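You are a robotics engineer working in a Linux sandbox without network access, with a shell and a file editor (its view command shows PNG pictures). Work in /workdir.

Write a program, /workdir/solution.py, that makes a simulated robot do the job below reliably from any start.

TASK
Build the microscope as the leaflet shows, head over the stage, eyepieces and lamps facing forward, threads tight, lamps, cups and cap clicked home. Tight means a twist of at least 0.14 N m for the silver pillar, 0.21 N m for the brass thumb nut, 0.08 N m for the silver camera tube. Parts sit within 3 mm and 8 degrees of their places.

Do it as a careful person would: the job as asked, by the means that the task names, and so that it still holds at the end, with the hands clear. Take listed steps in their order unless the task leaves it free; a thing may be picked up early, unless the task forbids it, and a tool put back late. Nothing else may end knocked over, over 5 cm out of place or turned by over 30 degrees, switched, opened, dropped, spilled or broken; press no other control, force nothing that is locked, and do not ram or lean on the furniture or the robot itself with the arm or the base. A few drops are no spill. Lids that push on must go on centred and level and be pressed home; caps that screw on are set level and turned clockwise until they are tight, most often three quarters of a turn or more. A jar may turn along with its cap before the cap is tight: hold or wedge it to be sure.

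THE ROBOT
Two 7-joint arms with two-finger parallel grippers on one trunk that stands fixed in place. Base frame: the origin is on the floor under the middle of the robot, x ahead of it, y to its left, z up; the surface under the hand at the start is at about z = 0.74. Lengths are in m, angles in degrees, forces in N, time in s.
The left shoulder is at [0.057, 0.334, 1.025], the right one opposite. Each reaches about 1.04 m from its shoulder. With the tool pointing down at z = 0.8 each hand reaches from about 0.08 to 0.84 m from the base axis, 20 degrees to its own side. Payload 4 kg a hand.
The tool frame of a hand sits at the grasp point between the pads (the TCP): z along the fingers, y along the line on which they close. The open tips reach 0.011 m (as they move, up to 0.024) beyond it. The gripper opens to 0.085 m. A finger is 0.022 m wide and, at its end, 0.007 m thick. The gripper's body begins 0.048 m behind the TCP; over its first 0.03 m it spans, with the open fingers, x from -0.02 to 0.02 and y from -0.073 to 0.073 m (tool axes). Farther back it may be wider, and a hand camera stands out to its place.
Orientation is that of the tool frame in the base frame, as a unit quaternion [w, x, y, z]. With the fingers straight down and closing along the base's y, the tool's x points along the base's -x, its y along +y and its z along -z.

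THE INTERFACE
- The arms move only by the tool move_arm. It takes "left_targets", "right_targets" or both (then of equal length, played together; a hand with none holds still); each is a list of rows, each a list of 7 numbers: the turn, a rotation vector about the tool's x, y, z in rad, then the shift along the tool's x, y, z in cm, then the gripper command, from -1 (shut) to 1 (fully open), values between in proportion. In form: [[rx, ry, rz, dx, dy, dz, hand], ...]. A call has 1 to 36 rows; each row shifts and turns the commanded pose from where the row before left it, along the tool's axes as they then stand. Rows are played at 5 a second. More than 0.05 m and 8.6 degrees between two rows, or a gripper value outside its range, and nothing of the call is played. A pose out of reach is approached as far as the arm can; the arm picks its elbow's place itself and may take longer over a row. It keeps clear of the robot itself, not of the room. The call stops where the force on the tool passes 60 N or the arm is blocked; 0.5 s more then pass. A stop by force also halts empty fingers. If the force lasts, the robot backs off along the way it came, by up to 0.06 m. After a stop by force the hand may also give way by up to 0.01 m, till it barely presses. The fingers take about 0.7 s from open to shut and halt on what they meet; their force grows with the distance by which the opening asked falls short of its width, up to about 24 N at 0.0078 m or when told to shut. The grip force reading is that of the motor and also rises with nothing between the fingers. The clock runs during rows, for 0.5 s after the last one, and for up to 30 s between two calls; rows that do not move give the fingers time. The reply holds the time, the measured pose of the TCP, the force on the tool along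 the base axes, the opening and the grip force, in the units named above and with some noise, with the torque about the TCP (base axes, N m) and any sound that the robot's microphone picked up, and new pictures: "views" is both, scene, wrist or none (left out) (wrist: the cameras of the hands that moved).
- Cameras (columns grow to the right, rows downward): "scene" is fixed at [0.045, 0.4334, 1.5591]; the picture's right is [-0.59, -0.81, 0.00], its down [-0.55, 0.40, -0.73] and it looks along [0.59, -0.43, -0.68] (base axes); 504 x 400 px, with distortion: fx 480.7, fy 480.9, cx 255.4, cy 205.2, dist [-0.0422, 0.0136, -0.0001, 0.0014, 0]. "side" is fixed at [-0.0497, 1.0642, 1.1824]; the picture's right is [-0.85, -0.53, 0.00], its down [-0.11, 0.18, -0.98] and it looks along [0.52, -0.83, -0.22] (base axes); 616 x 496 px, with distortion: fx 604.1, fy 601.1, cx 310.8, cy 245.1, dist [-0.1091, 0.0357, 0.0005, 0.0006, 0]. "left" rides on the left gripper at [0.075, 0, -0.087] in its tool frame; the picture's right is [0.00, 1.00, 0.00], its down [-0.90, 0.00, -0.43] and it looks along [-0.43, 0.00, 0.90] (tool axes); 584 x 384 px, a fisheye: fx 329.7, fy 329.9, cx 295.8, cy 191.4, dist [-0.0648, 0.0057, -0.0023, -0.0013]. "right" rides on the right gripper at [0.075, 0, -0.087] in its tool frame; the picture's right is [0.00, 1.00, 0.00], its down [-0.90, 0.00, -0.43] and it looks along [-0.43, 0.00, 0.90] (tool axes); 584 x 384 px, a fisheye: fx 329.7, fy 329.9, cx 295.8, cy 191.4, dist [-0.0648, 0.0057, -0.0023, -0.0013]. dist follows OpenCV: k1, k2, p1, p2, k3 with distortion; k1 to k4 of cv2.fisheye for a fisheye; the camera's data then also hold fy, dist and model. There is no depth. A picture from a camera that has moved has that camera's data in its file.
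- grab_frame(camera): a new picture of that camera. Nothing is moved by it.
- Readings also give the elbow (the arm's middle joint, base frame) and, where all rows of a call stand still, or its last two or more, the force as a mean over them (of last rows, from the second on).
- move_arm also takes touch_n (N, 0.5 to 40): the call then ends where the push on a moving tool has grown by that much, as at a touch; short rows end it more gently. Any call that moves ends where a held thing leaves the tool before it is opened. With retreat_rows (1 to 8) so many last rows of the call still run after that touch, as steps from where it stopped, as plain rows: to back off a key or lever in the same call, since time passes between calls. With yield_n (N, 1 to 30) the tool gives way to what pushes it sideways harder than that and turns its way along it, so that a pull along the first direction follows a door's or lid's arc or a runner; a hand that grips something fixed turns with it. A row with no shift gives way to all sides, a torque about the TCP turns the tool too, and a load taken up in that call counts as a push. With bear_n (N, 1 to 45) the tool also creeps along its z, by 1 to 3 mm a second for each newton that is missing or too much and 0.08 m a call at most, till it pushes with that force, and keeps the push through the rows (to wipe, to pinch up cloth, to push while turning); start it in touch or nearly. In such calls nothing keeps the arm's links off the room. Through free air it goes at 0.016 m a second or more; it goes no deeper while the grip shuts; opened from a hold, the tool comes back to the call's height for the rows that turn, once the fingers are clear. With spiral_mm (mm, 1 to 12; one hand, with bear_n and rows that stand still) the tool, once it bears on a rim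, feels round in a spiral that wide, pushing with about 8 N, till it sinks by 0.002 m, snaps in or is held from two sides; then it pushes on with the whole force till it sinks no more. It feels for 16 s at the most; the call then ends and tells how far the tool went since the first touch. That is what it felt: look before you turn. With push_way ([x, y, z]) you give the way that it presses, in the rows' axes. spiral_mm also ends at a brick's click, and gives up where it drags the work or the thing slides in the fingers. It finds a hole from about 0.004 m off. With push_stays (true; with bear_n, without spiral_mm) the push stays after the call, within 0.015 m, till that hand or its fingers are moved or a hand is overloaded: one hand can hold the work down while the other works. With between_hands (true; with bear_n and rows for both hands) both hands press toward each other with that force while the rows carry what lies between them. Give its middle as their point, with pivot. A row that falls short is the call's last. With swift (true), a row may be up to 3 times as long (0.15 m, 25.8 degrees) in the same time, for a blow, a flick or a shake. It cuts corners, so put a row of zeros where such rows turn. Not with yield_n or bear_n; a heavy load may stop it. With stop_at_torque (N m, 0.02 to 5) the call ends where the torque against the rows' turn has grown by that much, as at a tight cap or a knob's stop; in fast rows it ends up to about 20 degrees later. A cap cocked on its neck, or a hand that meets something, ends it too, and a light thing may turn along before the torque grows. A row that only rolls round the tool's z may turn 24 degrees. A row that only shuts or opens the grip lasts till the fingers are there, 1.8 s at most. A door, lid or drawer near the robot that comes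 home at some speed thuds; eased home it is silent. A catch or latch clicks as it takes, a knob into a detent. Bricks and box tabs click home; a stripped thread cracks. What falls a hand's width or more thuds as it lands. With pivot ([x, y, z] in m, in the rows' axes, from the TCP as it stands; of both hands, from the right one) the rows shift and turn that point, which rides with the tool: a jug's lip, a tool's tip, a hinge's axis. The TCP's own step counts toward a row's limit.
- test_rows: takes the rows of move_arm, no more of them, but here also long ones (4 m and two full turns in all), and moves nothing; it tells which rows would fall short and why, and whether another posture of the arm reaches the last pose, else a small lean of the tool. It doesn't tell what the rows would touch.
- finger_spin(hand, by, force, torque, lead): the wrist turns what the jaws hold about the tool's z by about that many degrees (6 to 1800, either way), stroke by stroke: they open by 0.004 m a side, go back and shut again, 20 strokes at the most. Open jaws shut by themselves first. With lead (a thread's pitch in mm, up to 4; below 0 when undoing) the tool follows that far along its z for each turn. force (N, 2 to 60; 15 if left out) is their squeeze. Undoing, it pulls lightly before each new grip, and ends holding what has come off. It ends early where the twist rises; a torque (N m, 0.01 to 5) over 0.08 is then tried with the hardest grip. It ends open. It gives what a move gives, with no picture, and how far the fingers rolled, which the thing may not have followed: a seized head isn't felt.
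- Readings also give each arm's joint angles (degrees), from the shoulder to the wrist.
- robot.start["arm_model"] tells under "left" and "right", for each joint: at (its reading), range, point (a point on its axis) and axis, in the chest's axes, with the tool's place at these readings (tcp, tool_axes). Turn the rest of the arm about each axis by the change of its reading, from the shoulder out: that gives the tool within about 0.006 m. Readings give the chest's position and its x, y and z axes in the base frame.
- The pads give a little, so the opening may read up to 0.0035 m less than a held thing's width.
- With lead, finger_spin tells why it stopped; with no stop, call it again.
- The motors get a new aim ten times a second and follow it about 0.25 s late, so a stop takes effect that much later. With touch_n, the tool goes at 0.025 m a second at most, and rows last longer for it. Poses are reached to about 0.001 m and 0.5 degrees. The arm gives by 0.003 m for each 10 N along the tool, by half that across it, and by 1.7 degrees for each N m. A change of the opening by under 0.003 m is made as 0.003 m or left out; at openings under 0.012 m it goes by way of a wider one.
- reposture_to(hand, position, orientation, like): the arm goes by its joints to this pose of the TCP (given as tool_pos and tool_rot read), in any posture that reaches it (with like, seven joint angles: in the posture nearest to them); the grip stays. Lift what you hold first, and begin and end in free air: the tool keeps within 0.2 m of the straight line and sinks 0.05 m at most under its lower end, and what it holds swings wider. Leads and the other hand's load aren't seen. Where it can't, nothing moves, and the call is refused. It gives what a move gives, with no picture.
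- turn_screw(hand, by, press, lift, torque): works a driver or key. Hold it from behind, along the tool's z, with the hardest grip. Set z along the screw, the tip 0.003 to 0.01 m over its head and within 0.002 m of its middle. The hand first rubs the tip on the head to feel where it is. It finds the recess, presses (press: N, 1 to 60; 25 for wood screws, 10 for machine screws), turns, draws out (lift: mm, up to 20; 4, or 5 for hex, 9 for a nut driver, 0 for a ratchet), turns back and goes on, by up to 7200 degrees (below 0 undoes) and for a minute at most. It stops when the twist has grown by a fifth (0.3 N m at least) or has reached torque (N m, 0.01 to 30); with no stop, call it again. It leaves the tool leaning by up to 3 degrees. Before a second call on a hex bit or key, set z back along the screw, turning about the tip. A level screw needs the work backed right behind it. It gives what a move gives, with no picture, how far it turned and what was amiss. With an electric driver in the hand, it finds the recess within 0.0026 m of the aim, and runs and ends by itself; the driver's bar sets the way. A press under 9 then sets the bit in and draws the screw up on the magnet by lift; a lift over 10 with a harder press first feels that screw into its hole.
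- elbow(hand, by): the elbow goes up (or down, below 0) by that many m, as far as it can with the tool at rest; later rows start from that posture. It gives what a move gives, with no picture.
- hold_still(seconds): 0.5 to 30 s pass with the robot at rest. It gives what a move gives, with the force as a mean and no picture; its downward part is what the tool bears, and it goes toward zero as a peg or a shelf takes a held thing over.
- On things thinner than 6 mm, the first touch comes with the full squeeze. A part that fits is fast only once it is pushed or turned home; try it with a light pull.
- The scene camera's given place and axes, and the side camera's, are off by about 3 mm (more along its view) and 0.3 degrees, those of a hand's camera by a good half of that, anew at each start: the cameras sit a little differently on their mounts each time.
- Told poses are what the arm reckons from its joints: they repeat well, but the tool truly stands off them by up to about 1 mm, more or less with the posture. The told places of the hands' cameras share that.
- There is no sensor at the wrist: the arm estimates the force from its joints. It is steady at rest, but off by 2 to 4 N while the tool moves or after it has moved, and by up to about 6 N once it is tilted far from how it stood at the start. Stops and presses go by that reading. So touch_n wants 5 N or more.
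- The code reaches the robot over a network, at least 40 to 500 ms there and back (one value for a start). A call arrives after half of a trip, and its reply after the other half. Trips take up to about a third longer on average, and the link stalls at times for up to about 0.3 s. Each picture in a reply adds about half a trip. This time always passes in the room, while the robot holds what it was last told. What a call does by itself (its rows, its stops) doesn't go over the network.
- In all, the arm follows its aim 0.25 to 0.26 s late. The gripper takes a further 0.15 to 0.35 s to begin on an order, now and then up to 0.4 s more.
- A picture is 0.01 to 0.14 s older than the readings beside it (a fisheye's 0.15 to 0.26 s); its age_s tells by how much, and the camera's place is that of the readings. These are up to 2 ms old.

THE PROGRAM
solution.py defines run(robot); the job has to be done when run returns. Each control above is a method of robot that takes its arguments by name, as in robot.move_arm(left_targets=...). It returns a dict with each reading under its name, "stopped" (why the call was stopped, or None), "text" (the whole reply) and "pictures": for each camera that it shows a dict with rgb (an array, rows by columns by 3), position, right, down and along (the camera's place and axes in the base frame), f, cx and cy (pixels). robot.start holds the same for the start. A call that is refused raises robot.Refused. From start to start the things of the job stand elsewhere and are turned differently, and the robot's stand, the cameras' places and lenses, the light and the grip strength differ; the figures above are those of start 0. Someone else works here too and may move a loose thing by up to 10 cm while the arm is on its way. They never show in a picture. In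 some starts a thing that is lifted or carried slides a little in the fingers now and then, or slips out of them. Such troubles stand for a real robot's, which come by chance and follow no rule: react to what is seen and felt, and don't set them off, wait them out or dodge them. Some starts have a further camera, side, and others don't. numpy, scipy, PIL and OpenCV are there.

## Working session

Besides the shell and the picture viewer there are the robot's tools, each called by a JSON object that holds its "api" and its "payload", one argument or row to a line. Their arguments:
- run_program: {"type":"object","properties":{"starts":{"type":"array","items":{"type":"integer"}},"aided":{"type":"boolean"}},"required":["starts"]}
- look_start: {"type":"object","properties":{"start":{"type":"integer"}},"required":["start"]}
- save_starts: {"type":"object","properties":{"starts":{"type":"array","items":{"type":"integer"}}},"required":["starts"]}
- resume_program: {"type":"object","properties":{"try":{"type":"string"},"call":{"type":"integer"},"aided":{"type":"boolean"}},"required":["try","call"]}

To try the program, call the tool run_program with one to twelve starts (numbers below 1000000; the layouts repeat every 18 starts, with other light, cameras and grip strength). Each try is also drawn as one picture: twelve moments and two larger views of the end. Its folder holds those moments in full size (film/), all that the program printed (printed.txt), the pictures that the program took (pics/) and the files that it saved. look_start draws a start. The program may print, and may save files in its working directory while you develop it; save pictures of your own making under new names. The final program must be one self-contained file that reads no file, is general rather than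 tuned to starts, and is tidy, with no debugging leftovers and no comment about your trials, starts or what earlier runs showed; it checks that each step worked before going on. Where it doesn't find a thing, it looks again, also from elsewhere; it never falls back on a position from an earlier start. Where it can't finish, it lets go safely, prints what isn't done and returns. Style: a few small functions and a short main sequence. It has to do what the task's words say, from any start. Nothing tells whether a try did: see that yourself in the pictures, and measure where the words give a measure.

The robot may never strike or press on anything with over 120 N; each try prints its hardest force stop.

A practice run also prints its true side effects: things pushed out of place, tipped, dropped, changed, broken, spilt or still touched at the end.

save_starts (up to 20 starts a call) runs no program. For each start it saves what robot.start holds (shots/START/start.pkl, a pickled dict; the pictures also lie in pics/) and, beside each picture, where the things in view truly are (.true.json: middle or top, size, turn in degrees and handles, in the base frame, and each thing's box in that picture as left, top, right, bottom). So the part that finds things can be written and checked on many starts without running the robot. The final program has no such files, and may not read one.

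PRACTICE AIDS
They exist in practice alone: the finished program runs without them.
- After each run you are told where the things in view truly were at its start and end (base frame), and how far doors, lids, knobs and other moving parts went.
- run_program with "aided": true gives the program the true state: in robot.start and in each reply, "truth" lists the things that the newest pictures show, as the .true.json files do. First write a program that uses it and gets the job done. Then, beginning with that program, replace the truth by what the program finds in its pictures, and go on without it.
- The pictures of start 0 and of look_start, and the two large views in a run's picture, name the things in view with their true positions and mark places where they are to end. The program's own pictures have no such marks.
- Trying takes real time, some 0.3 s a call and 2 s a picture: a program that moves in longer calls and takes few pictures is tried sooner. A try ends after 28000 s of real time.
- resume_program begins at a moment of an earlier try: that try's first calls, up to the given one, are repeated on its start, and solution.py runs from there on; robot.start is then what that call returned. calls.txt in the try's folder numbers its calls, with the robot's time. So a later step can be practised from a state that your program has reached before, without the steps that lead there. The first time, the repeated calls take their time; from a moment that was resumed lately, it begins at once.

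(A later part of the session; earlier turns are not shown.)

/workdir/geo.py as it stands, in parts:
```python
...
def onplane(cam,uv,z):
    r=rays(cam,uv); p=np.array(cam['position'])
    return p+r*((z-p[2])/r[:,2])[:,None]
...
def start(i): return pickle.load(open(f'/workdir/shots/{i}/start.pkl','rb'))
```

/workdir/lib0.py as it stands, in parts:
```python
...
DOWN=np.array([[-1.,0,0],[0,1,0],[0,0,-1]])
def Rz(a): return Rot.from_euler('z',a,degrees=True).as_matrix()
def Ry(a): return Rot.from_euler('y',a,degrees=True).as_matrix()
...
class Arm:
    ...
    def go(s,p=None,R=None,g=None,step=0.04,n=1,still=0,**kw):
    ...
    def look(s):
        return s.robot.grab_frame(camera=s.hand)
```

{"api": "run_program", "payload": {
  "starts": [4]
}}

```text
start 4: the program ran to its end; ended at 34 s after 23 calls; force stops 0; side effects: none; picture: runs/003_start4/film.png
truly, at the start (base frame, m): microscope base middle [0.652, -0.017, 0.761], turned -90.0 degrees; black stage plate middle [0.656, -0.196, 0.759], turned -88.0 degrees; stage clip middle [0.73, -0.178, 0.768], turned -88.0 degrees; stage clip middle [0.732, -0.228, 0.768], turned -88.0 degrees; blue spacer sleeve middle [0.644, 0.299, 0.787], turned 62.0 degrees; red thrust ring middle [0.658, -0.271, 0.758], turned -88.0 degrees; focus arm middle [0.871, 0.307, 0.765], turned 109.0 degrees; steel washer middle [0.661, -0.341, 0.757], turned -88.0 degrees; microscope head middle [0.536, 0.276, 0.818], turned 37.0 degrees; green eyepiece camera middle [0.712, -0.462, 0.766], turned 110.0 degrees; eyepiece middle [0.54, -0.209, 0.765], turned -130.0 degrees; eyepiece middle [0.5, -0.398, 0.765], turned -84.0 degrees; spot lamp middle [0.744, -0.287, 0.805], turned -88.0 degrees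; spot lamp middle [0.746, -0.347, 0.805], turned -88.0 degrees; silver pillar middle [0.733, 0.177, 0.837], turned -88.0 degrees; brass thumb nut middle [0.46, -0.208, 0.747], turned -73.0 degrees
truly, at the end (base frame, m): microscope base middle [0.652, -0.017, 0.761], turned -90.0 degrees; black stage plate middle [0.656, -0.196, 0.759], turned -88.0 degrees; stage clip middle [0.73, -0.178, 0.768], turned -88.0 degrees; stage clip middle [0.732, -0.228, 0.768], turned -88.0 degrees; blue spacer sleeve middle [0.644, 0.299, 0.787], turned 62.0 degrees; red thrust ring middle [0.658, -0.271, 0.758], turned -88.0 degrees; focus arm middle [0.871, 0.307, 0.765], turned 109.0 degrees; steel washer middle [0.661, -0.341, 0.757], turned -88.0 degrees; microscope head middle [0.536, 0.276, 0.818], turned 37.0 degrees; green eyepiece camera middle [0.712, -0.462, 0.766], turned 110.0 degrees; eyepiece middle [0.54, -0.209, 0.765], turned -130.0 degrees; eyepiece middle [0.5, -0.398, 0.765], turned -84.0 degrees; spot lamp middle [0.744, -0.287, 0.805], turned -88.0 degrees; spot lamp middle [0.746, -0.347, 0.805], turned -88.0 degrees; silver pillar middle [0.733, 0.177, 0.837], turned -88.0 degrees; brass thumb nut middle [0.46, -0.208, 0.747], turned -73.0 degrees
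left t 1.7 err mm [-0.5 -0.8  0.2] deg [-0.23 -0.11 -0.11] J [-33.4, 15.3, -39.2, 91.6, 9.7, 76.4, 173.1]
right t 3.1 err mm [-0.5  0.3 -0.2] deg [0.11 0.23 0.11] J [-4.9, 42.2, -47.1, 54.9, 29.3, 93.1, 148.1]
[ 0.92877696 -0.205       1.00461315] 42 [ 0.81482674 -0.205       1.01908196]
right t 5.8 err mm [ 0.7 -1.3  1. ] deg [-0.09 -0.09 -0.4 ] J [2.5, 61.9, -35.7, 32.0, 48.7, 52.2, 153.2]
[ 0.92129042 -0.07        1.00073851] 48 [ 0.80645203 -0.07        1.00321701]
right t 8.2 err mm [-1.6  0.5  0.6] deg [-0.2   0.1   0.16] J [15.5, 63.6, -30.0, 31.7, 56.8, 49.0, 137.6]
[ 0.89522107 -0.205       0.93276772] 32 [ 0.78551449 -0.205       0.96680396]
right t 10.5 err mm [ 1.  -0.3 -0.8] deg [ 0.22 -0.05  0.06] J [1.7, 65.3, -37.6, 33.1, 46.6, 57.8, 154.9]
[ 0.88717544 -0.07        0.93025197] 38 [ 0.77451209 -0.07        0.95263429]
right t 12.8 err mm [-0.1  0.1 -0.8] deg [-0.15 -0.17  0.07] J [14.4, 66.2, -33.0, 33.7, 54.2, 53.7, 139.1]
[ 0.85015553 -0.205       0.87626945] 22 [ 0.74802597 -0.205       0.92883896]
right t 15.0 err mm [ 0.1 -0.2  0.5] deg [-0.13 -0.15  0.09] J [1.1, 67.3, -38.9, 35.2, 44.9, 64.1, 155.1]
[ 0.84366528 -0.07        0.874587  ] 26 [ 0.73811744 -0.07        0.91990425]
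right t 17.3 err mm [-0.3  1.   1. ] deg [ 0.14  0.12 -0.09] J [14.8, 69.7, -34.5, 29.3, 46.6, 63.7, 145.1]
right t 21.1 err mm [ 0.6 -0.7 -0.7] deg [ 0.14  0.2  -0.08] J [-24.7, 20.6, -49.0, 96.2, 35.3, 45.4, 141.5]
right t 22.9 err mm [1.  0.5 0.1] deg [ 0.34 -0.57  0.23] J [-44.2, 19.3, -55.9, 91.4, 16.1, 77.3, 166.6]
left t 26.1 err mm [ 1.   2.4 -1.3] deg [-0.09  0.2   0.33] J [13.8, 22.5, -37.6, 84.9, 40.7, 60.9, 117.4]
[0.92129042 0.075      1.00073851] 48 [0.80645203 0.075      1.00321701]
left t 29.0 err mm [-0.2 -1.3 -1.5] deg [0.36 0.1  0.04] J [15.6, 63.4, -28.0, 32.0, 54.9, 48.3, 138.0]
[0.88717544 0.075      0.93025197] 38 [0.77451209 0.075      0.95263429]
left t 31.6 err mm [ 0.7 -1.   1.6] deg [ 0.   -0.28  0.  ] J [14.5, 65.4, -30.1, 34.1, 50.8, 52.8, 140.1]
[0.84366528 0.075      0.874587  ] 26 [0.73811744 0.075      0.91990425]
left t 33.4 err mm [-0.8  0.2  0.5] deg [ 0.03 -0.24 -0.11] J [14.2, 68.8, -33.1, 31.4, 45.5, 62.4, 145.0]
```

```bash
cd /workdir && ls runs/003_start4/pics/*.png; python3 -c "
from geo import *
import glob
fs=[f for f in sorted(glob.glob('runs/003_start4/pics/*.png')) if '/000_' not in f]
ims=[cv2.rotate(cv2.imread(f),cv2.ROTATE_180) for f in fs]
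order=[6,1,0,7,3,2,8,5,4]
ims=[ims[k] for k in order]
cv2.imwrite('v/a.png',np.vstack([np.hstack(ims[3*r:3*r+3]) for r in range(3)]))
"
```

```text
runs/003_start4/pics/000_left.png
runs/003_start4/pics/000_right.png
runs/003_start4/pics/000_scene.png
runs/003_start4/pics/000_side.png
runs/003_start4/pics/005_right.png
runs/003_start4/pics/007_right.png
runs/003_start4/pics/009_right.png
runs/003_start4/pics/012_right.png
runs/003_start4/pics/014_right.png
runs/003_start4/pics/016_right.png
runs/003_start4/pics/023_left.png
runs/003_start4/pics/025_left.png
runs/003_start4/pics/027_left.png
```

View /workdir/v/a.png

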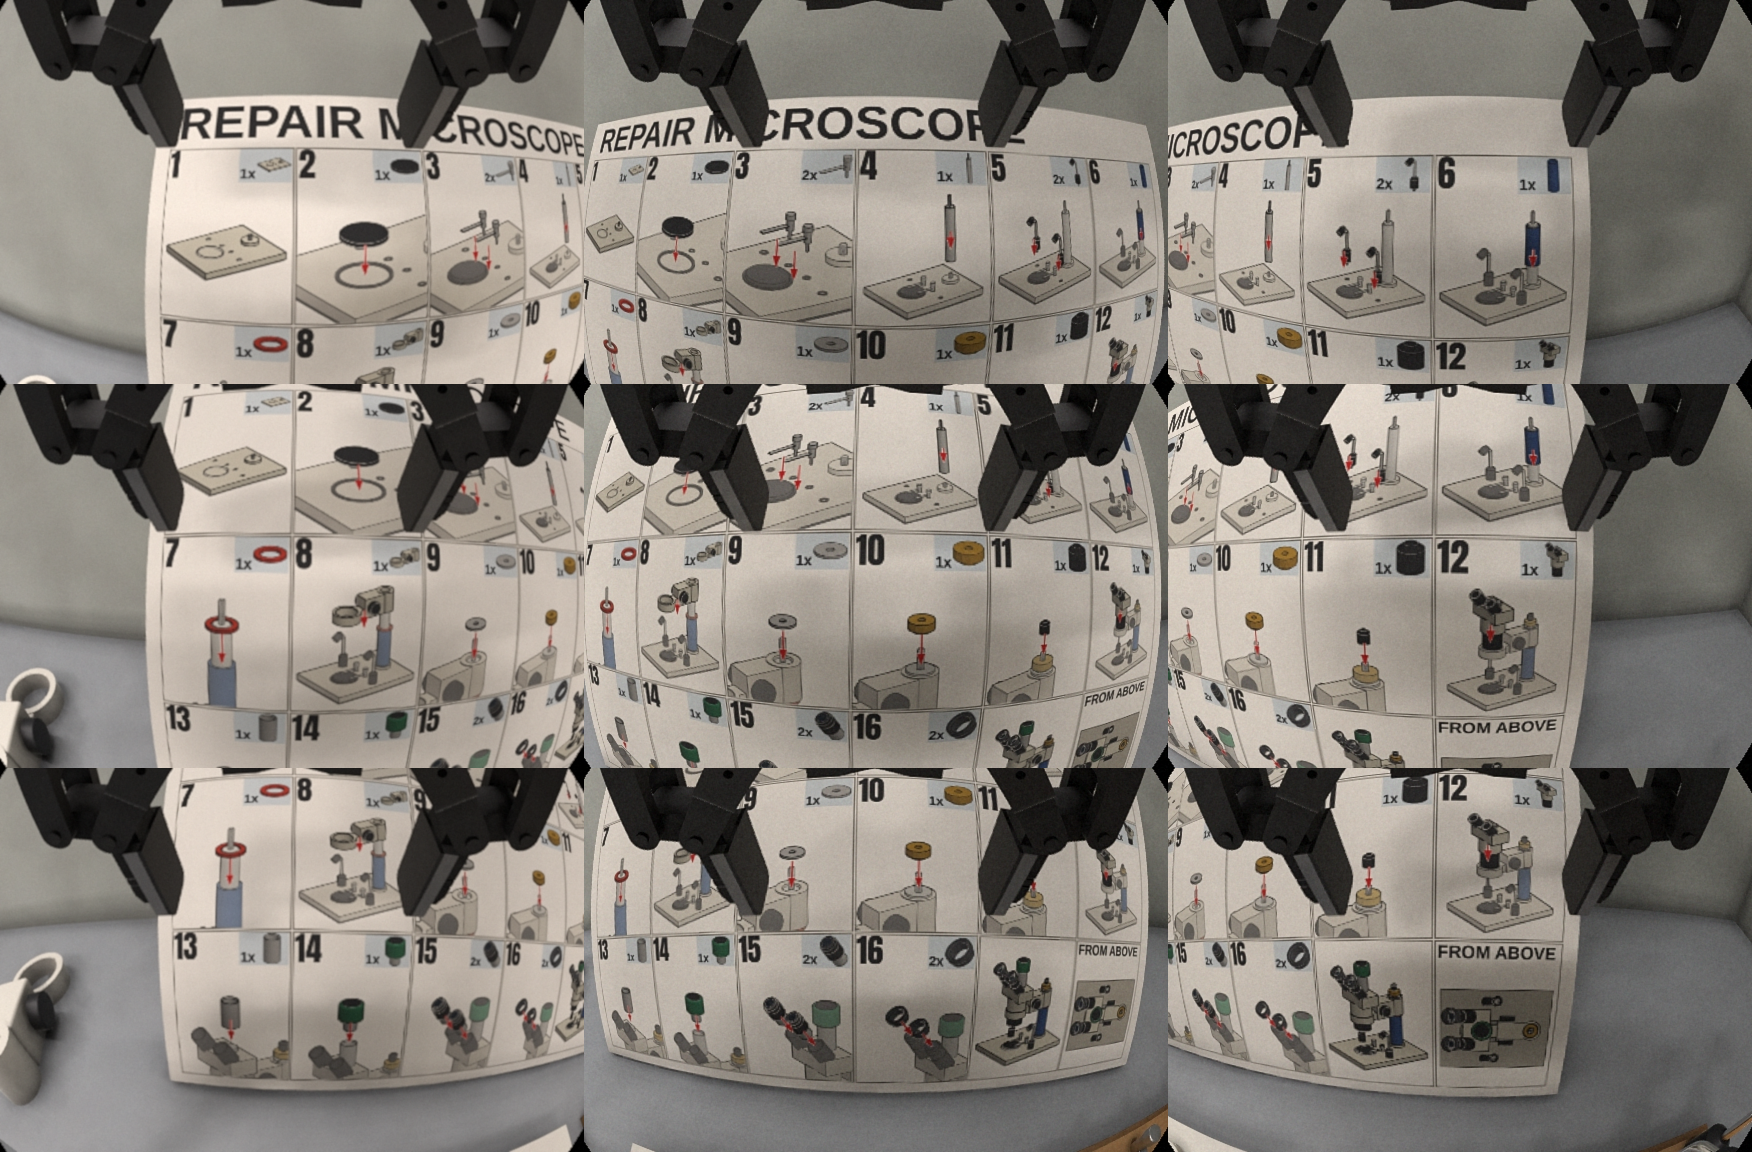

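```bash
cd /workdir && python3 -c "
from geo import *
def R(n): return cv2.rotate(cv2.imread(f'runs/003_start4/pics/{n}.png'),cv2.ROTATE_180)
def Z(n,x0,y0,x1,y1,k=4): return cv2.resize(R(n)[y0:y1,x0:x1],None,fx=k,fy=k,interpolation=cv2.INTER_CUBIC)
cv2.imwrite('v/a.png',np.vstack([Z('007_right',40,145,480,330),Z('005_right',0,145,440,330)]))
cv2.imwrite('v/b.png',np.vstack([Z('016_right',40,145,480,330),Z('014_right',0,145,440,330)]))
cv2.imwrite('v/c.png',np.vstack([Z('025_left',140,145,580,330),Z('009_right',0,145,440,330)]))
"
```

```text
(no output)
```

View /workdir/v/a.png

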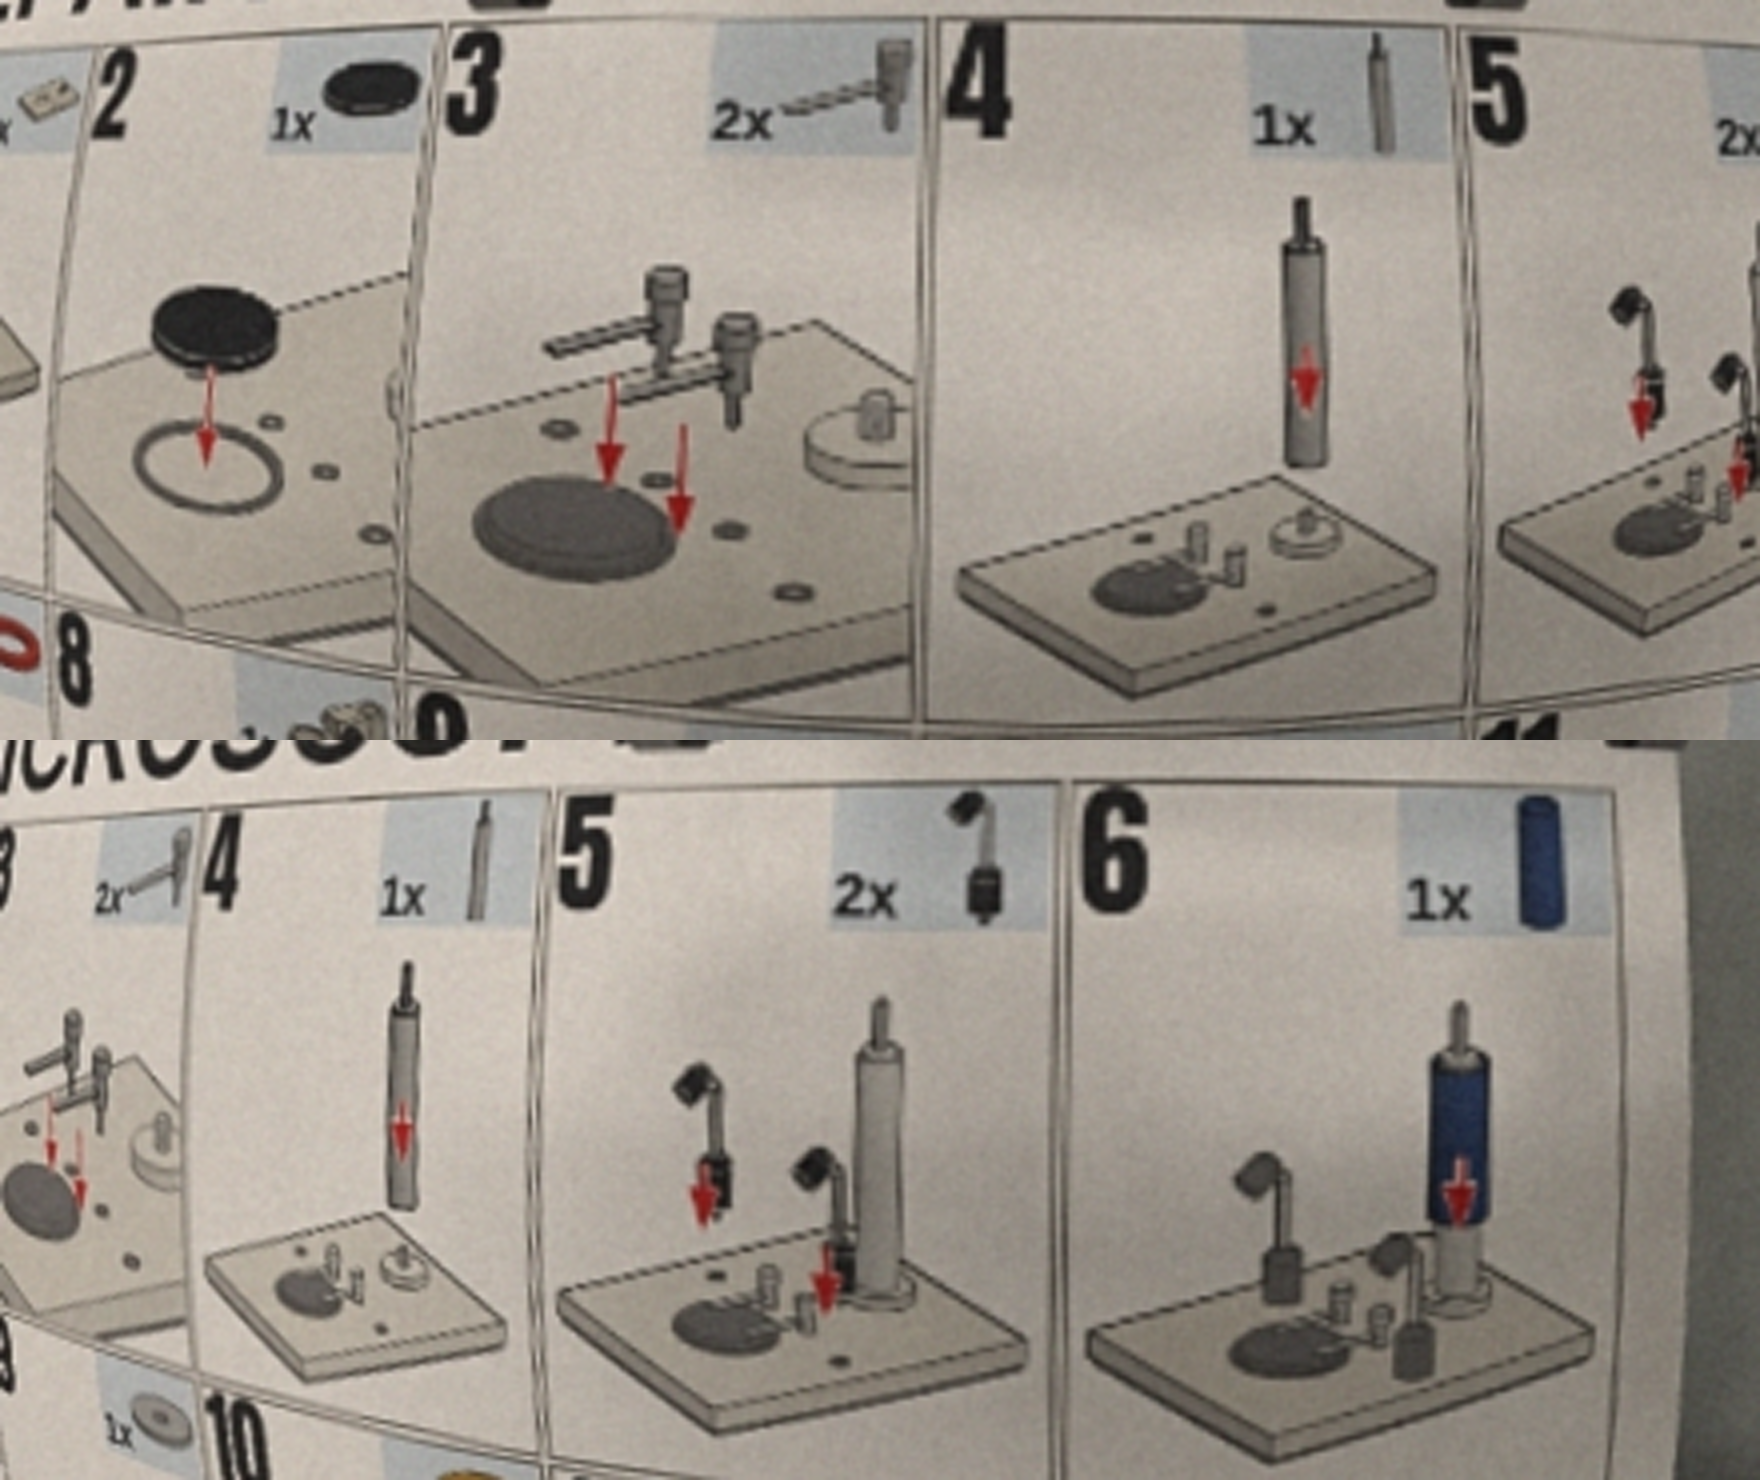

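View /workdir/v/b.png

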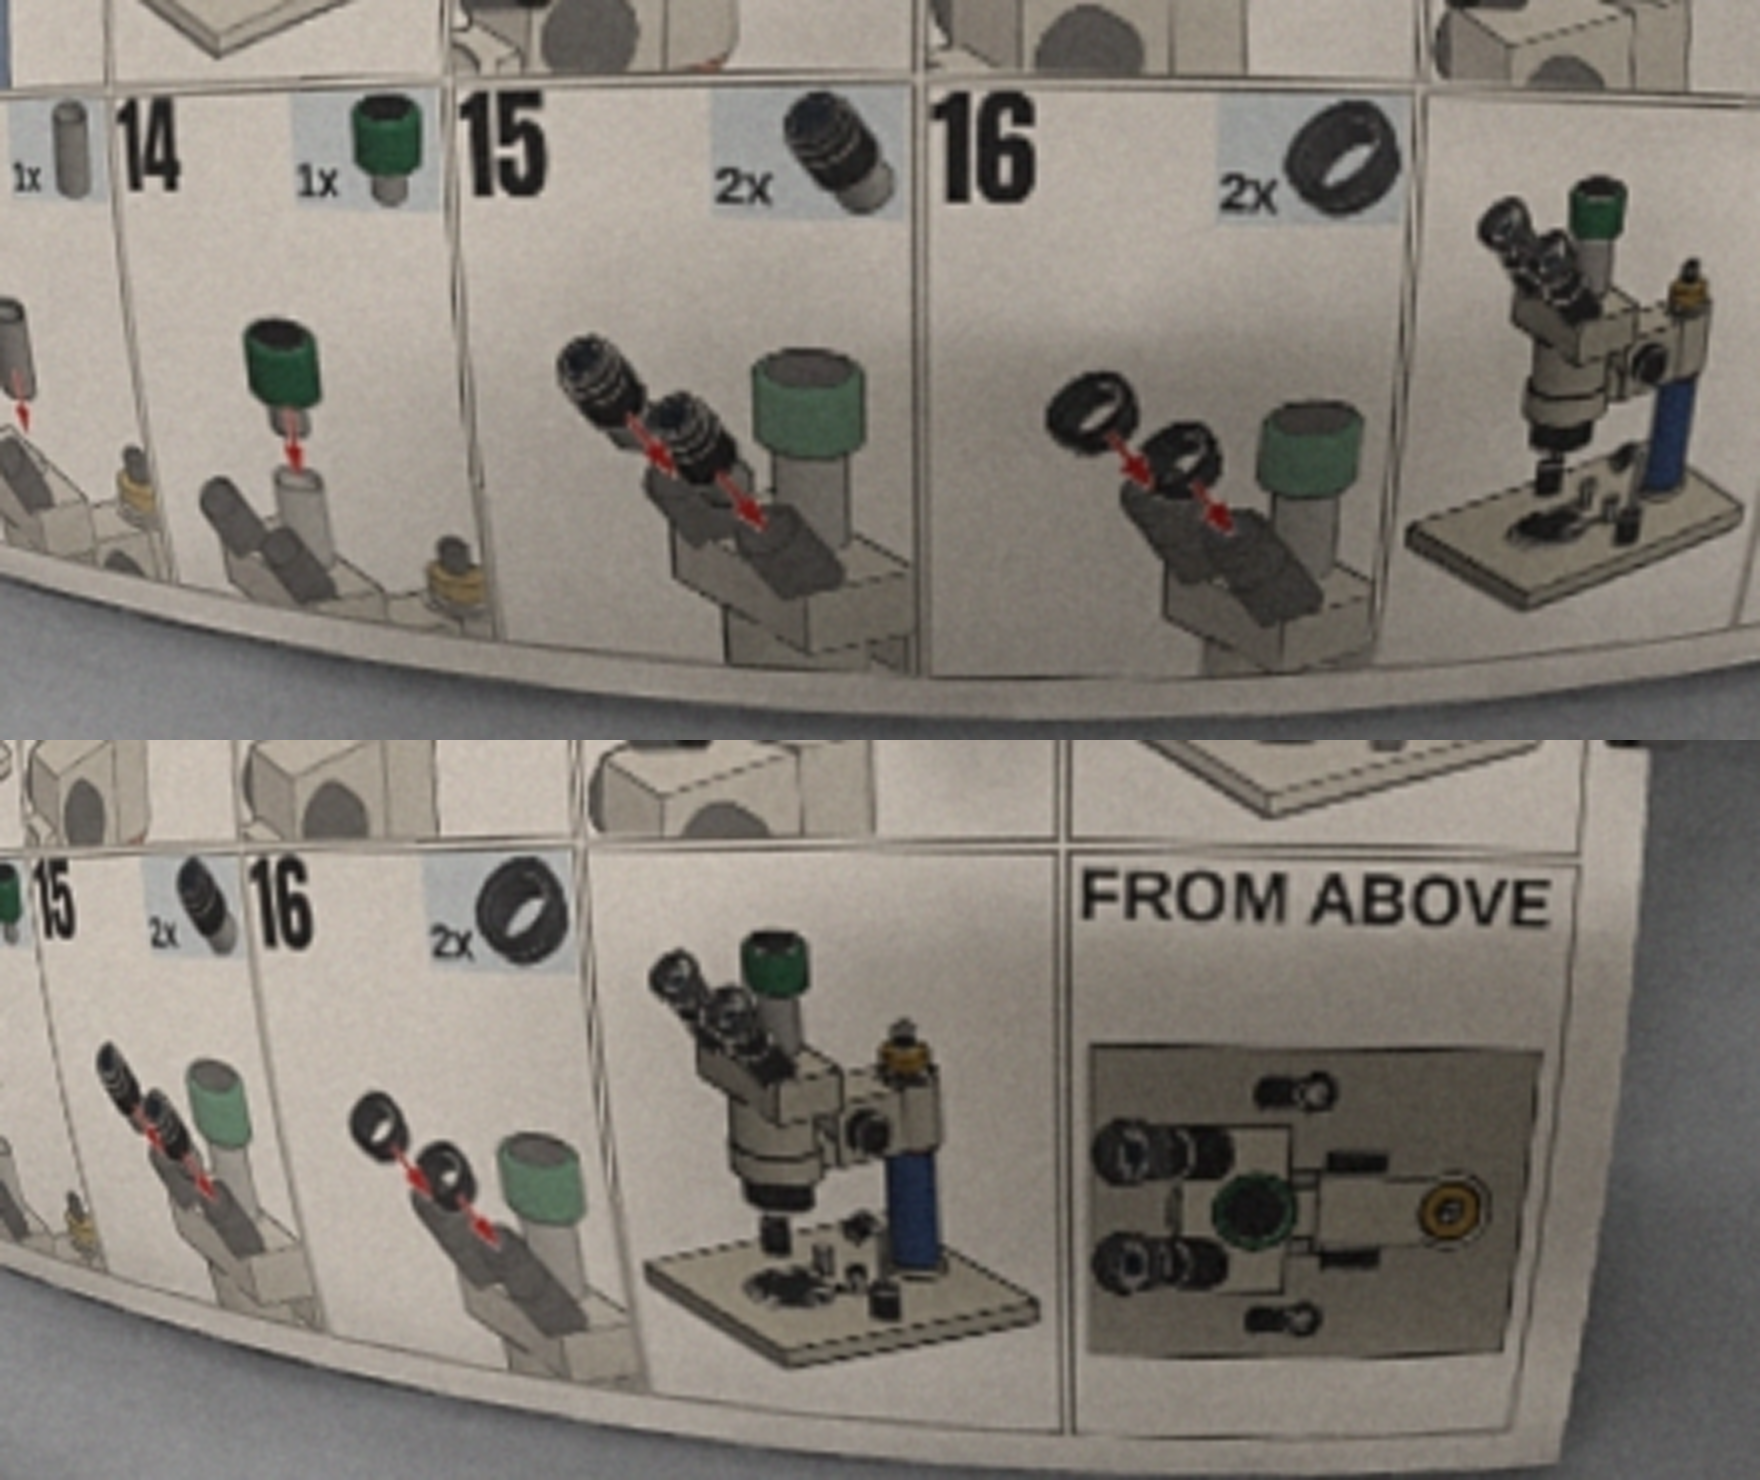

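View /workdir/v/c.png

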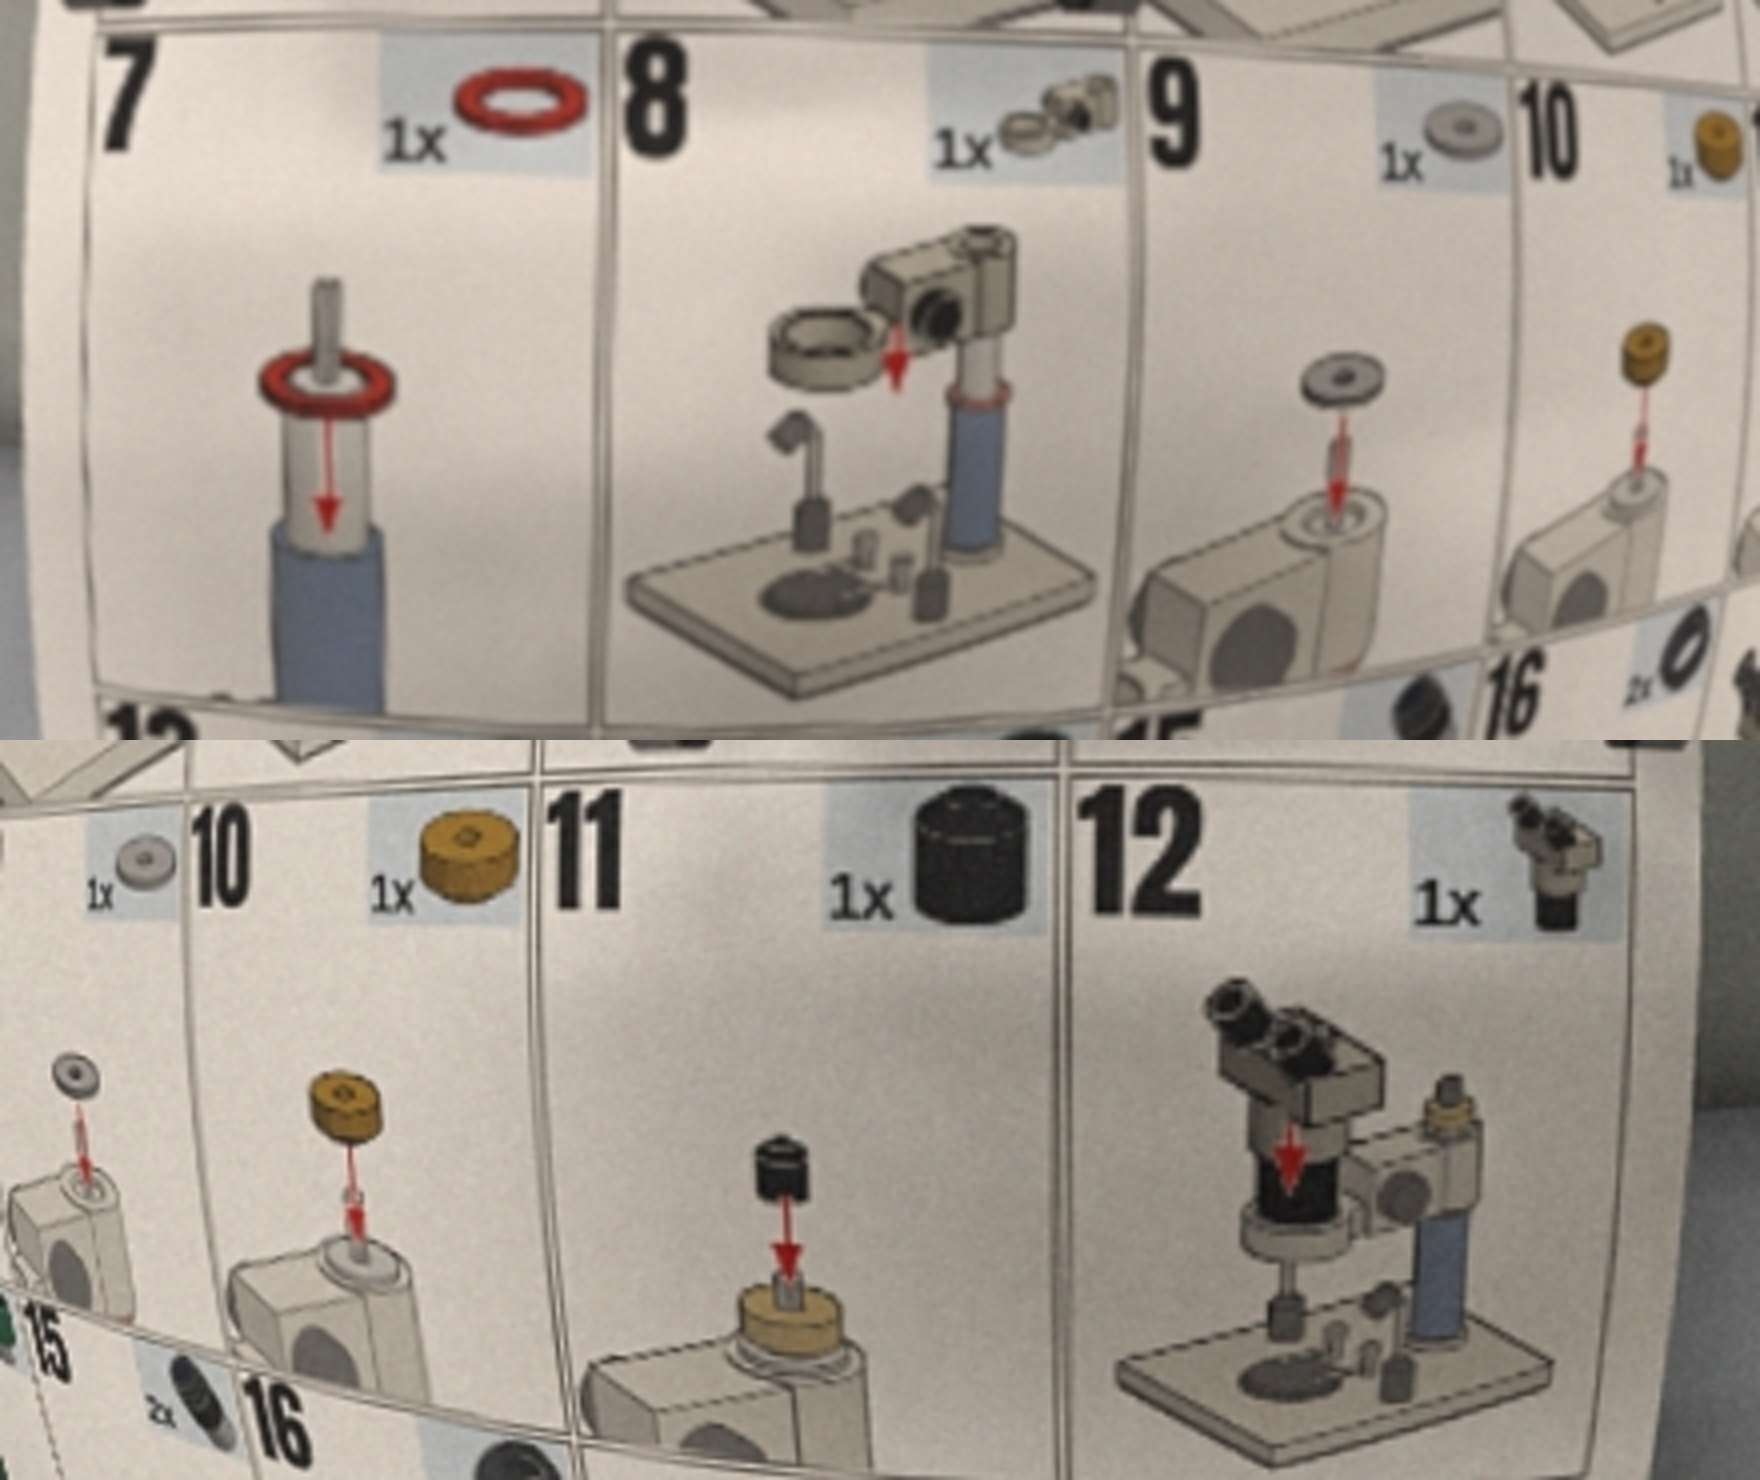

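```bash
cd /workdir && python3 -c "
from geo import *
s=start(9)['pictures']
print(onplane(s['scene'],[(662/2,378/2),(768/2,420/2),(496/2,400/2),(328/2,452/2)],0.747))
"
sed -n '/^start 9/,/^start 10/p' v/truth.txt
cat lib0.py > solution.py; cat >> solution.py <<'EOF'
def view(arm,tgt,D,yaw,pitch,up=0.0):
    Rm=Rz(yaw)@Ry(-pitch)@DOWN
    along=Rm@np.array([-0.43,0,0.9]); dn=Rm@np.array([-0.9,0,-0.43])
    cam=np.array(tgt)-D*along+up*dn
    tcp=cam-Rm@np.array([0.075,0,-0.087])
    w=tcp-0.31*Rm[:,2]
    d=np.linalg.norm(w-[0.057,(1 if arm.hand=='left' else -1)*0.334,1.025])
    print(arm.hand,np.round(tcp,3),np.round(cam,3),round(d,3))
    if d>0.725: print('skip'); return
    arm.go(tcp,Rm,still=1); r=arm.look()
    return r
def run(robot):
    L,R=Arm(robot,'left'),Arm(robot,'right')
    print(robot.start.get('truth'))
    L.go([0.5,0.35,1.05],DOWN)
    R.go([0.5,-0.1,1.0],DOWN)
    r=view(R,[0.47,-0.04,0.76],0.25,0,0,0.03)
    print(r.get('truth'))
    view(R,[0.55,-0.045,0.765],0.15,0,0,0.01)
    view(R,[0.55,-0.045,0.765],0.17,0,40,0.0)
    view(R,[0.45,-0.04,0.76],0.16,0,30,0.0)
    R.go([0.45,-0.15,0.9],DOWN)
    view(R,[0.54,-0.18,0.775],0.16,0,0,0.01)
    view(R,[0.54,-0.18,0.77],0.17,0,42,0.0)
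    R.go(R.p+[0,0,0.08])
    view(R,[0.67,-0.22,0.76],0.19,0,0,0.01)
    view(R,[0.67,-0.32,0.76],0.19,0,0,0.01)
    view(R,[0.735,-0.21,0.77],0.16,0,15,0.01)
    view(R,[0.72,-0.21,0.77],0.18,0,38,-0.01)
    view(R,[0.745,-0.32,0.81],0.17,0,38,0.0)
    R.go(R.p+[-0.03,0,0.1])
    view(R,[0.735,-0.32,0.81],0.20,70,35,0.0)
    R.go(R.p+[-0.03,0,0.1])
    R.go([0.6,-0.2,0.98],Rz(-30)@Ry(-20)@DOWN)
    view(R,[0.735,-0.25,0.79],0.22,-65,30,0.0)
    R.go(R.p+[-0.03,0,0.1])
    R.go([0.5,-0.35,1.0],DOWN)
    view(R,[0.56,-0.32,0.78],0.16,0,0,0.0)
    view(R,[0.46,-0.42,0.75],0.15,0,0,0.0)
    view(R,[0.46,-0.42,0.75],0.17,0,35,0.0)
    view(R,[0.56,-0.32,0.77],0.17,0,42,0.0)
    R.go(R.p+[0,0,0.15])
    view(L,[0.56,0.39,0.87],0.19,0,0,0.0)
    view(L,[0.56,0.39,0.83],0.21,0,50,0.0)
    view(L,[0.56,0.39,0.83],0.21,26,55,0.0)
    L.go(L.p+[0,0,0.15])
    L.go([0.5,0.2,1.0],DOWN)
    view(L,[0.54,0.18,0.78],0.19,0,0,0.0)
    view(L,[0.54,0.18,0.77],0.2,34,40,0.0)
    L.go(L.p+[0,0,0.15])
    view(L,[0.70,0.18,0.85],0.23,0,45,0.0)
    view(L,[0.70,0.18,0.91],0.16,0,25,0.0)
    L.go([0.55,0.15,1.0],DOWN)
    view(L,[0.76,0.04,0.79],0.2,-20,30,0.0)
EOF
```

```text
[[ 0.49377696 -0.20792425  0.747     ]
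 [ 0.3615603  -0.18074127  0.747     ]
 [ 0.64392865 -0.08053225  0.747     ]
 [ 0.75538532  0.08471369  0.747     ]]
start 9
    microscope base [0.475, -0.039, 0.761] [0.18, 0.23, 0.043] -95.0 0 [0.74, 0.783] {}
    black stage plate [0.658, -0.205, 0.759] [0.058, 0.058, 0.006] -90.0 0 [0.756, 0.762] {}
    stage clip [0.733, -0.19, 0.768] [0.013, 0.052, 0.035] -90.0 0 [0.751, 0.786] {}
    stage clip [0.733, -0.24, 0.768] [0.013, 0.052, 0.035] -90.0 0 [0.751, 0.786] {}
    blue spacer sleeve [0.756, -0.005, 0.787] [0.034, 0.034, 0.095] -141.0 0 [0.74, 0.835] {}
    red thrust ring [0.658, -0.28, 0.758] [0.04, 0.04, 0.004] -90.0 0 [0.756, 0.76] {}
    focus arm [0.543, 0.183, 0.765] [0.07, 0.171, 0.05] 34.0 0 [0.74, 0.79] {}
    steel washer [0.658, -0.35, 0.757] [0.034, 0.034, 0.003] -90.0 0 [0.756, 0.759] {}
    microscope head [0.558, 0.391, 0.818] [0.096, 0.078, 0.156] 26.0 0 [0.74, 0.896] {}
    green eyepiece camera [0.56, -0.322, 0.766] [0.044, 0.044, 0.052] 58.0 0 [0.74, 0.792] {}
    eyepiece [0.543, -0.179, 0.765] [0.029, 0.029, 0.05] -91.0 0 [0.74, 0.79] {}
    eyepiece [0.929, -0.3, 0.765] [0.029, 0.029, 0.05] 45.0 0 [0.74, 0.79] {}
    spot lamp [0.743, -0.3, 0.805] [0.022, 0.042, 0.102] -90.0 0 [0.754, 0.856] {}
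    spot lamp [0.743, -0.36, 0.805] [0.022, 0.042, 0.102] -90.0 0 [0.754, 0.856] {}
    silver pillar [0.697, 0.185, 0.837] [0.025, 0.025, 0.178] -94.0 0 [0.748, 0.926] {}
    brass thumb nut [0.461, -0.418, 0.747] [0.032, 0.032, 0.014] 111.0 0 [0.74, 0.754] {}
start 10
```

{"api": "run_program", "payload": {
  "starts": [9],
  "aided": true
}}

```text
start 9: the program ran to its end; ended at 79 s after 64 calls; force stops 0; side effects: none; picture: runs/004_start9/film.png
truly, at the start (base frame, m): microscope base middle [0.475, -0.039, 0.761], turned -95.0 degrees; black stage plate middle [0.658, -0.205, 0.759], turned -90.0 degrees; stage clip middle [0.733, -0.19, 0.768], turned -90.0 degrees; stage clip middle [0.733, -0.24, 0.768], turned -90.0 degrees; blue spacer sleeve middle [0.756, -0.005, 0.787], turned -141.0 degrees; red thrust ring middle [0.658, -0.28, 0.758], turned -90.0 degrees; focus arm middle [0.543, 0.183, 0.765], turned 34.0 degrees; steel washer middle [0.658, -0.35, 0.757], turned -90.0 degrees; microscope head middle [0.558, 0.391, 0.818], turned 26.0 degrees; green eyepiece camera middle [0.56, -0.322, 0.766], turned 58.0 degrees; eyepiece middle [0.543, -0.179, 0.765], turned -91.0 degrees; eyepiece middle [0.929, -0.3, 0.765], turned 45.0 degrees; spot lamp middle [0.743, -0.3, 0.805], turned -90.0 degrees; spot lamp middle [0.743, -0.36, 0.805], turned -90.0 degrees; silver pillar middle [0.697, 0.185, 0.837], turned -94.0 degrees; brass thumb nut middle [0.461, -0.418, 0.747], turned 111.0 degrees
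truly, at the end (base frame, m): microscope base middle [0.475, -0.039, 0.761], turned -95.0 degrees; black stage plate middle [0.658, -0.205, 0.759], turned -90.0 degrees; stage clip middle [0.733, -0.19, 0.768], turned -90.0 degrees; stage clip middle [0.733, -0.24, 0.768], turned -90.0 degrees; blue spacer sleeve middle [0.756, -0.005, 0.787], turned -141.0 degrees; red thrust ring middle [0.658, -0.28, 0.758], turned -90.0 degrees; focus arm middle [0.543, 0.183, 0.765], turned 34.0 degrees; steel washer middle [0.658, -0.35, 0.757], turned -90.0 degrees; microscope head middle [0.558, 0.391, 0.818], turned 26.0 degrees; green eyepiece camera middle [0.56, -0.322, 0.766], turned 58.0 degrees; eyepiece middle [0.543, -0.179, 0.765], turned -91.0 degrees; eyepiece middle [0.929, -0.3, 0.765], turned 45.0 degrees; spot lamp middle [0.743, -0.299, 0.805], turned -95.0 degrees; spot lamp middle [0.743, -0.36, 0.805], turned -90.0 degrees; silver pillar middle [0.697, 0.185, 0.837], turned -94.0 degrees; brass thumb nut middle [0.461, -0.418, 0.747], turned 111.0 degrees
0.11  0.11  0.  ] J [-29.8, 53.9, -57.5, 89.7, 49.0, 64.6, 140.6]
right [ 0.471 -0.42   0.798] [ 0.396 -0.42   0.885] 0.43
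right t 45.5 err mm [-0.2 -0.4  0.9] deg [0. 0. 0.] J [-48.1, 51.0, -57.3, 109.1, 55.1, 53.0, 142.8]
right [ 0.424 -0.42   0.805] [ 0.312 -0.42   0.833] 0.21
stopped stopped in row 5 (right hand): the arm was blocked (upper arm on something outside); the commanded pose is now the measured one
right t 48.9 err mm [ 9.6  0.3 -1.1] deg [-0.64  8.29  0.52] J [-58.1, 42.4, -52.7, 141.2, 126.8, 29.3, 77.6]
right [ 0.517 -0.32   0.82 ] [ 0.403 -0.32   0.835] 0.255
right t 50.8 err mm [-0.2  0.2 -0.1] deg [0.   0.16 0.  ] J [-37.8, 55.7, -59.8, 142.0, 138.1, 60.8, 54.7]
right t 52.6 err mm [ 0.  -0.1  0.6] deg [-0.11  0.   -0.04] J [-55.6, 19.4, -70.3, 131.9, 97.8, 22.7, 84.2]
left [0.553 0.39  0.954] [0.478 0.39  1.041] 0.554
left t 54.0 err mm [ 0.5 -2.8  0.8] deg [ 0.    0.11 -0.11] J [-32.7, 37.3, -45.3, 82.6, 27.0, 71.4, 164.7]
left [0.472 0.39  0.884] [0.357 0.39  0.882] 0.195
left t 57.6 err mm [11.7  0.3 10.1] deg [-0.05  7.08  0.1 ] J [-21.2, 19.1, -6.2, 145.1, 19.9, -27.2, 174.8]
left [0.477 0.35  0.876] [0.374 0.299 0.864] 0.216
left t 58.5 err mm [ 8.3 40.4 17.7] deg [ -2.95  11.82 -25.5 ] J [-20.2, 19.2, -5.7, 145.0, 18.6, -27.1, 175.0]
left t 61.9 err mm [-0.4 -0.4  0.9] deg [ 0.3   0.   -0.13] J [-103.0, 23.1, -108.0, 127.4, 57.2, 24.6, 136.0]
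left t 63.9 err mm [ 0.4 -0.7 -0.1] deg [-0.11  0.34  0.11] J [-21.5, 38.7, -67.9, 84.7, 35.7, 80.8, 132.2]
left [0.533 0.18  0.864] [0.458 0.18  0.951] 0.522
left t 65.5 err mm [ 0.5 -0.1 -0.8] deg [-0.23 -0.23  0.23] J [-14.4, 50.3, -58.2, 90.4, 45.9, 65.5, 125.6]
left [0.483 0.142 0.834] [0.389 0.078 0.853] 0.403
left t 68.1 err mm [-0.6  0.9  0.6] deg [ 0.09  0.2  -0.42] J [47.4, 38.1, -2.1, 116.5, 69.0, 44.4, 38.0]
left t 69.8 err mm [-0.7 -0.6  0.1] deg [-0.08  0.02 -0.17] J [42.3, 21.0, -8.8, 107.7, 51.8, 59.5, 65.4]
left [0.598 0.18  0.918] [0.484 0.18  0.926] 0.374
left t 72.0 err mm [0.9 0.6 1. ] deg [ 0.27 -0.28  0.24] J [21.6, 26.4, -4.7, 121.4, 116.4, 22.4, 44.4]
left [0.682 0.18  0.964] [0.577 0.18  1.011] 0.562
left t 75.2 err mm [-0.   0.2 -0.9] deg [-0.02  0.18  0.11] J [-0.4, 36.5, -29.7, 81.2, 36.1, 47.0, 138.5]
left t 76.9 err mm [-0.3  0.5  1. ] deg [-0.11 -0.46  0.11] J [0.0, 35.4, -37.0, 72.6, 21.1, 78.2, 144.0]
left [0.707 0.059 0.865] [0.605 0.096 0.903] 0.562
left t 78.9 err mm [-1.3 -0.4 -1.7] deg [-0.05  0.47 -0.42] J [7.8, 48.7, -28.4, 81.4, 46.4, 30.1, 142.4]
```

```bash
cd /workdir && head -c 1500 runs/004_start9/printed.txt; echo; cat > mont.py <<'EOF'
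import sys,glob,cv2,numpy as np
def montage(fs,out,cols=3,k=1.0,rot=True,crop=None):
    ims=[]
    for f in fs:
        im=cv2.imread(f)
        if rot and ('left' in f or 'right' in f): im=cv2.rotate(im,cv2.ROTATE_180)
        if crop: im=im[crop[1]:crop[3],crop[0]:crop[2]]
        im=cv2.resize(im,None,fx=k,fy=k,interpolation=cv2.INTER_CUBIC)
        if ims: im=cv2.resize(im,ims[0].shape[1::-1])
        cv2.putText(im,f.split('/')[-1][:-4],(4,14),0,0.5,(0,255,255),1); ims.append(im)
    while len(ims)%cols: ims.append(ims[0]*0)
    cv2.imwrite(out,np.vstack([np.hstack(ims[i:i+cols]) for i in range(0,len(ims),cols)]))
if __name__=='__main__':
    d=glob.glob(f'runs/{int(sys.argv[1]):03d}_*')[0]
    fs=[f for f in sorted(glob.glob(d+'/pics/*.png')) if '/000_' not in f]
    a,b=int(sys.argv[2]),int(sys.argv[3])
    print(len(fs))
    montage(fs[a:b],sys.argv[4] if len(sys.argv)>4 else 'v/a.png',k=float(sys.argv[5]) if len(sys.argv)>5 else 1.0,cols=int(sys.argv[6]) if len(sys.argv)>6 else 3)
EOF
python3 mont.py 4 0 12 v/a.png; python3 mont.py 4 12 27 v/b.png
```

```text
[{'name': 'microscope base', 'centre': [0.475, -0.039, 0.761], 'size': [0.18, 0.23, 0.043], 'yaw': -95.0, 'tilt': 0, 'foot_top_z': [0.74, 0.783]}, {'name': 'black stage plate', 'centre': [0.658, -0.205, 0.759], 'size': [0.058, 0.058, 0.006], 'yaw': -90.0, 'tilt': 0, 'foot_top_z': [0.756, 0.762]}, {'name': 'stage clip', 'centre': [0.733, -0.19, 0.768], 'size': [0.013, 0.052, 0.035], 'yaw': -90.0, 'tilt': 0, 'foot_top_z': [0.751, 0.786]}, {'name': 'stage clip', 'centre': [0.733, -0.24, 0.768], 'size': [0.013, 0.052, 0.035], 'yaw': -90.0, 'tilt': 0, 'foot_top_z': [0.751, 0.786]}, {'name': 'blue spacer sleeve', 'centre': [0.756, -0.005, 0.787], 'size': [0.034, 0.034, 0.095], 'yaw': -141.0, 'tilt': 0, 'foot_top_z':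 [0.74, 0.835]}, {'name': 'red thrust ring', 'centre': [0.658, -0.28, 0.758], 'size': [0.04, 0.04, 0.004], 'yaw': -90.0, 'tilt': 0, 'foot_top_z': [0.756, 0.76]}, {'name': 'focus arm', 'centre': [0.543, 0.183, 0.765], 'size': [0.07, 0.171, 0.05], 'yaw': 34.0, 'tilt': 0, 'foot_top_z': [0.74, 0.79]}, {'name': 'steel washer', 'centre': [0.658, -0.35, 0.757], 'size': [0.034, 0.034, 0.003], 'yaw': -90.0, 'tilt': 0, 'foot_top_z': [0.756, 0.759]}, {'name': 'microscope head', 'centre': [0.558, 0.391, 0.818], 'size': [0.096, 0.078, 0.156], 'yaw': 26.0, 'tilt': 0, 'foot_top_z': [0.74, 0.896]}, {'name': 'green eyepiece camera', 'centre': [0.56, -0.322, 0.766], 'size': [0.044, 0.044, 0.052], 'yaw': 58.0, 'tilt': 0, 'foot_top_z': [0.74, 0.792]}, {'name': 'eyepiece', 'centre': [0.543, 
25
25
```

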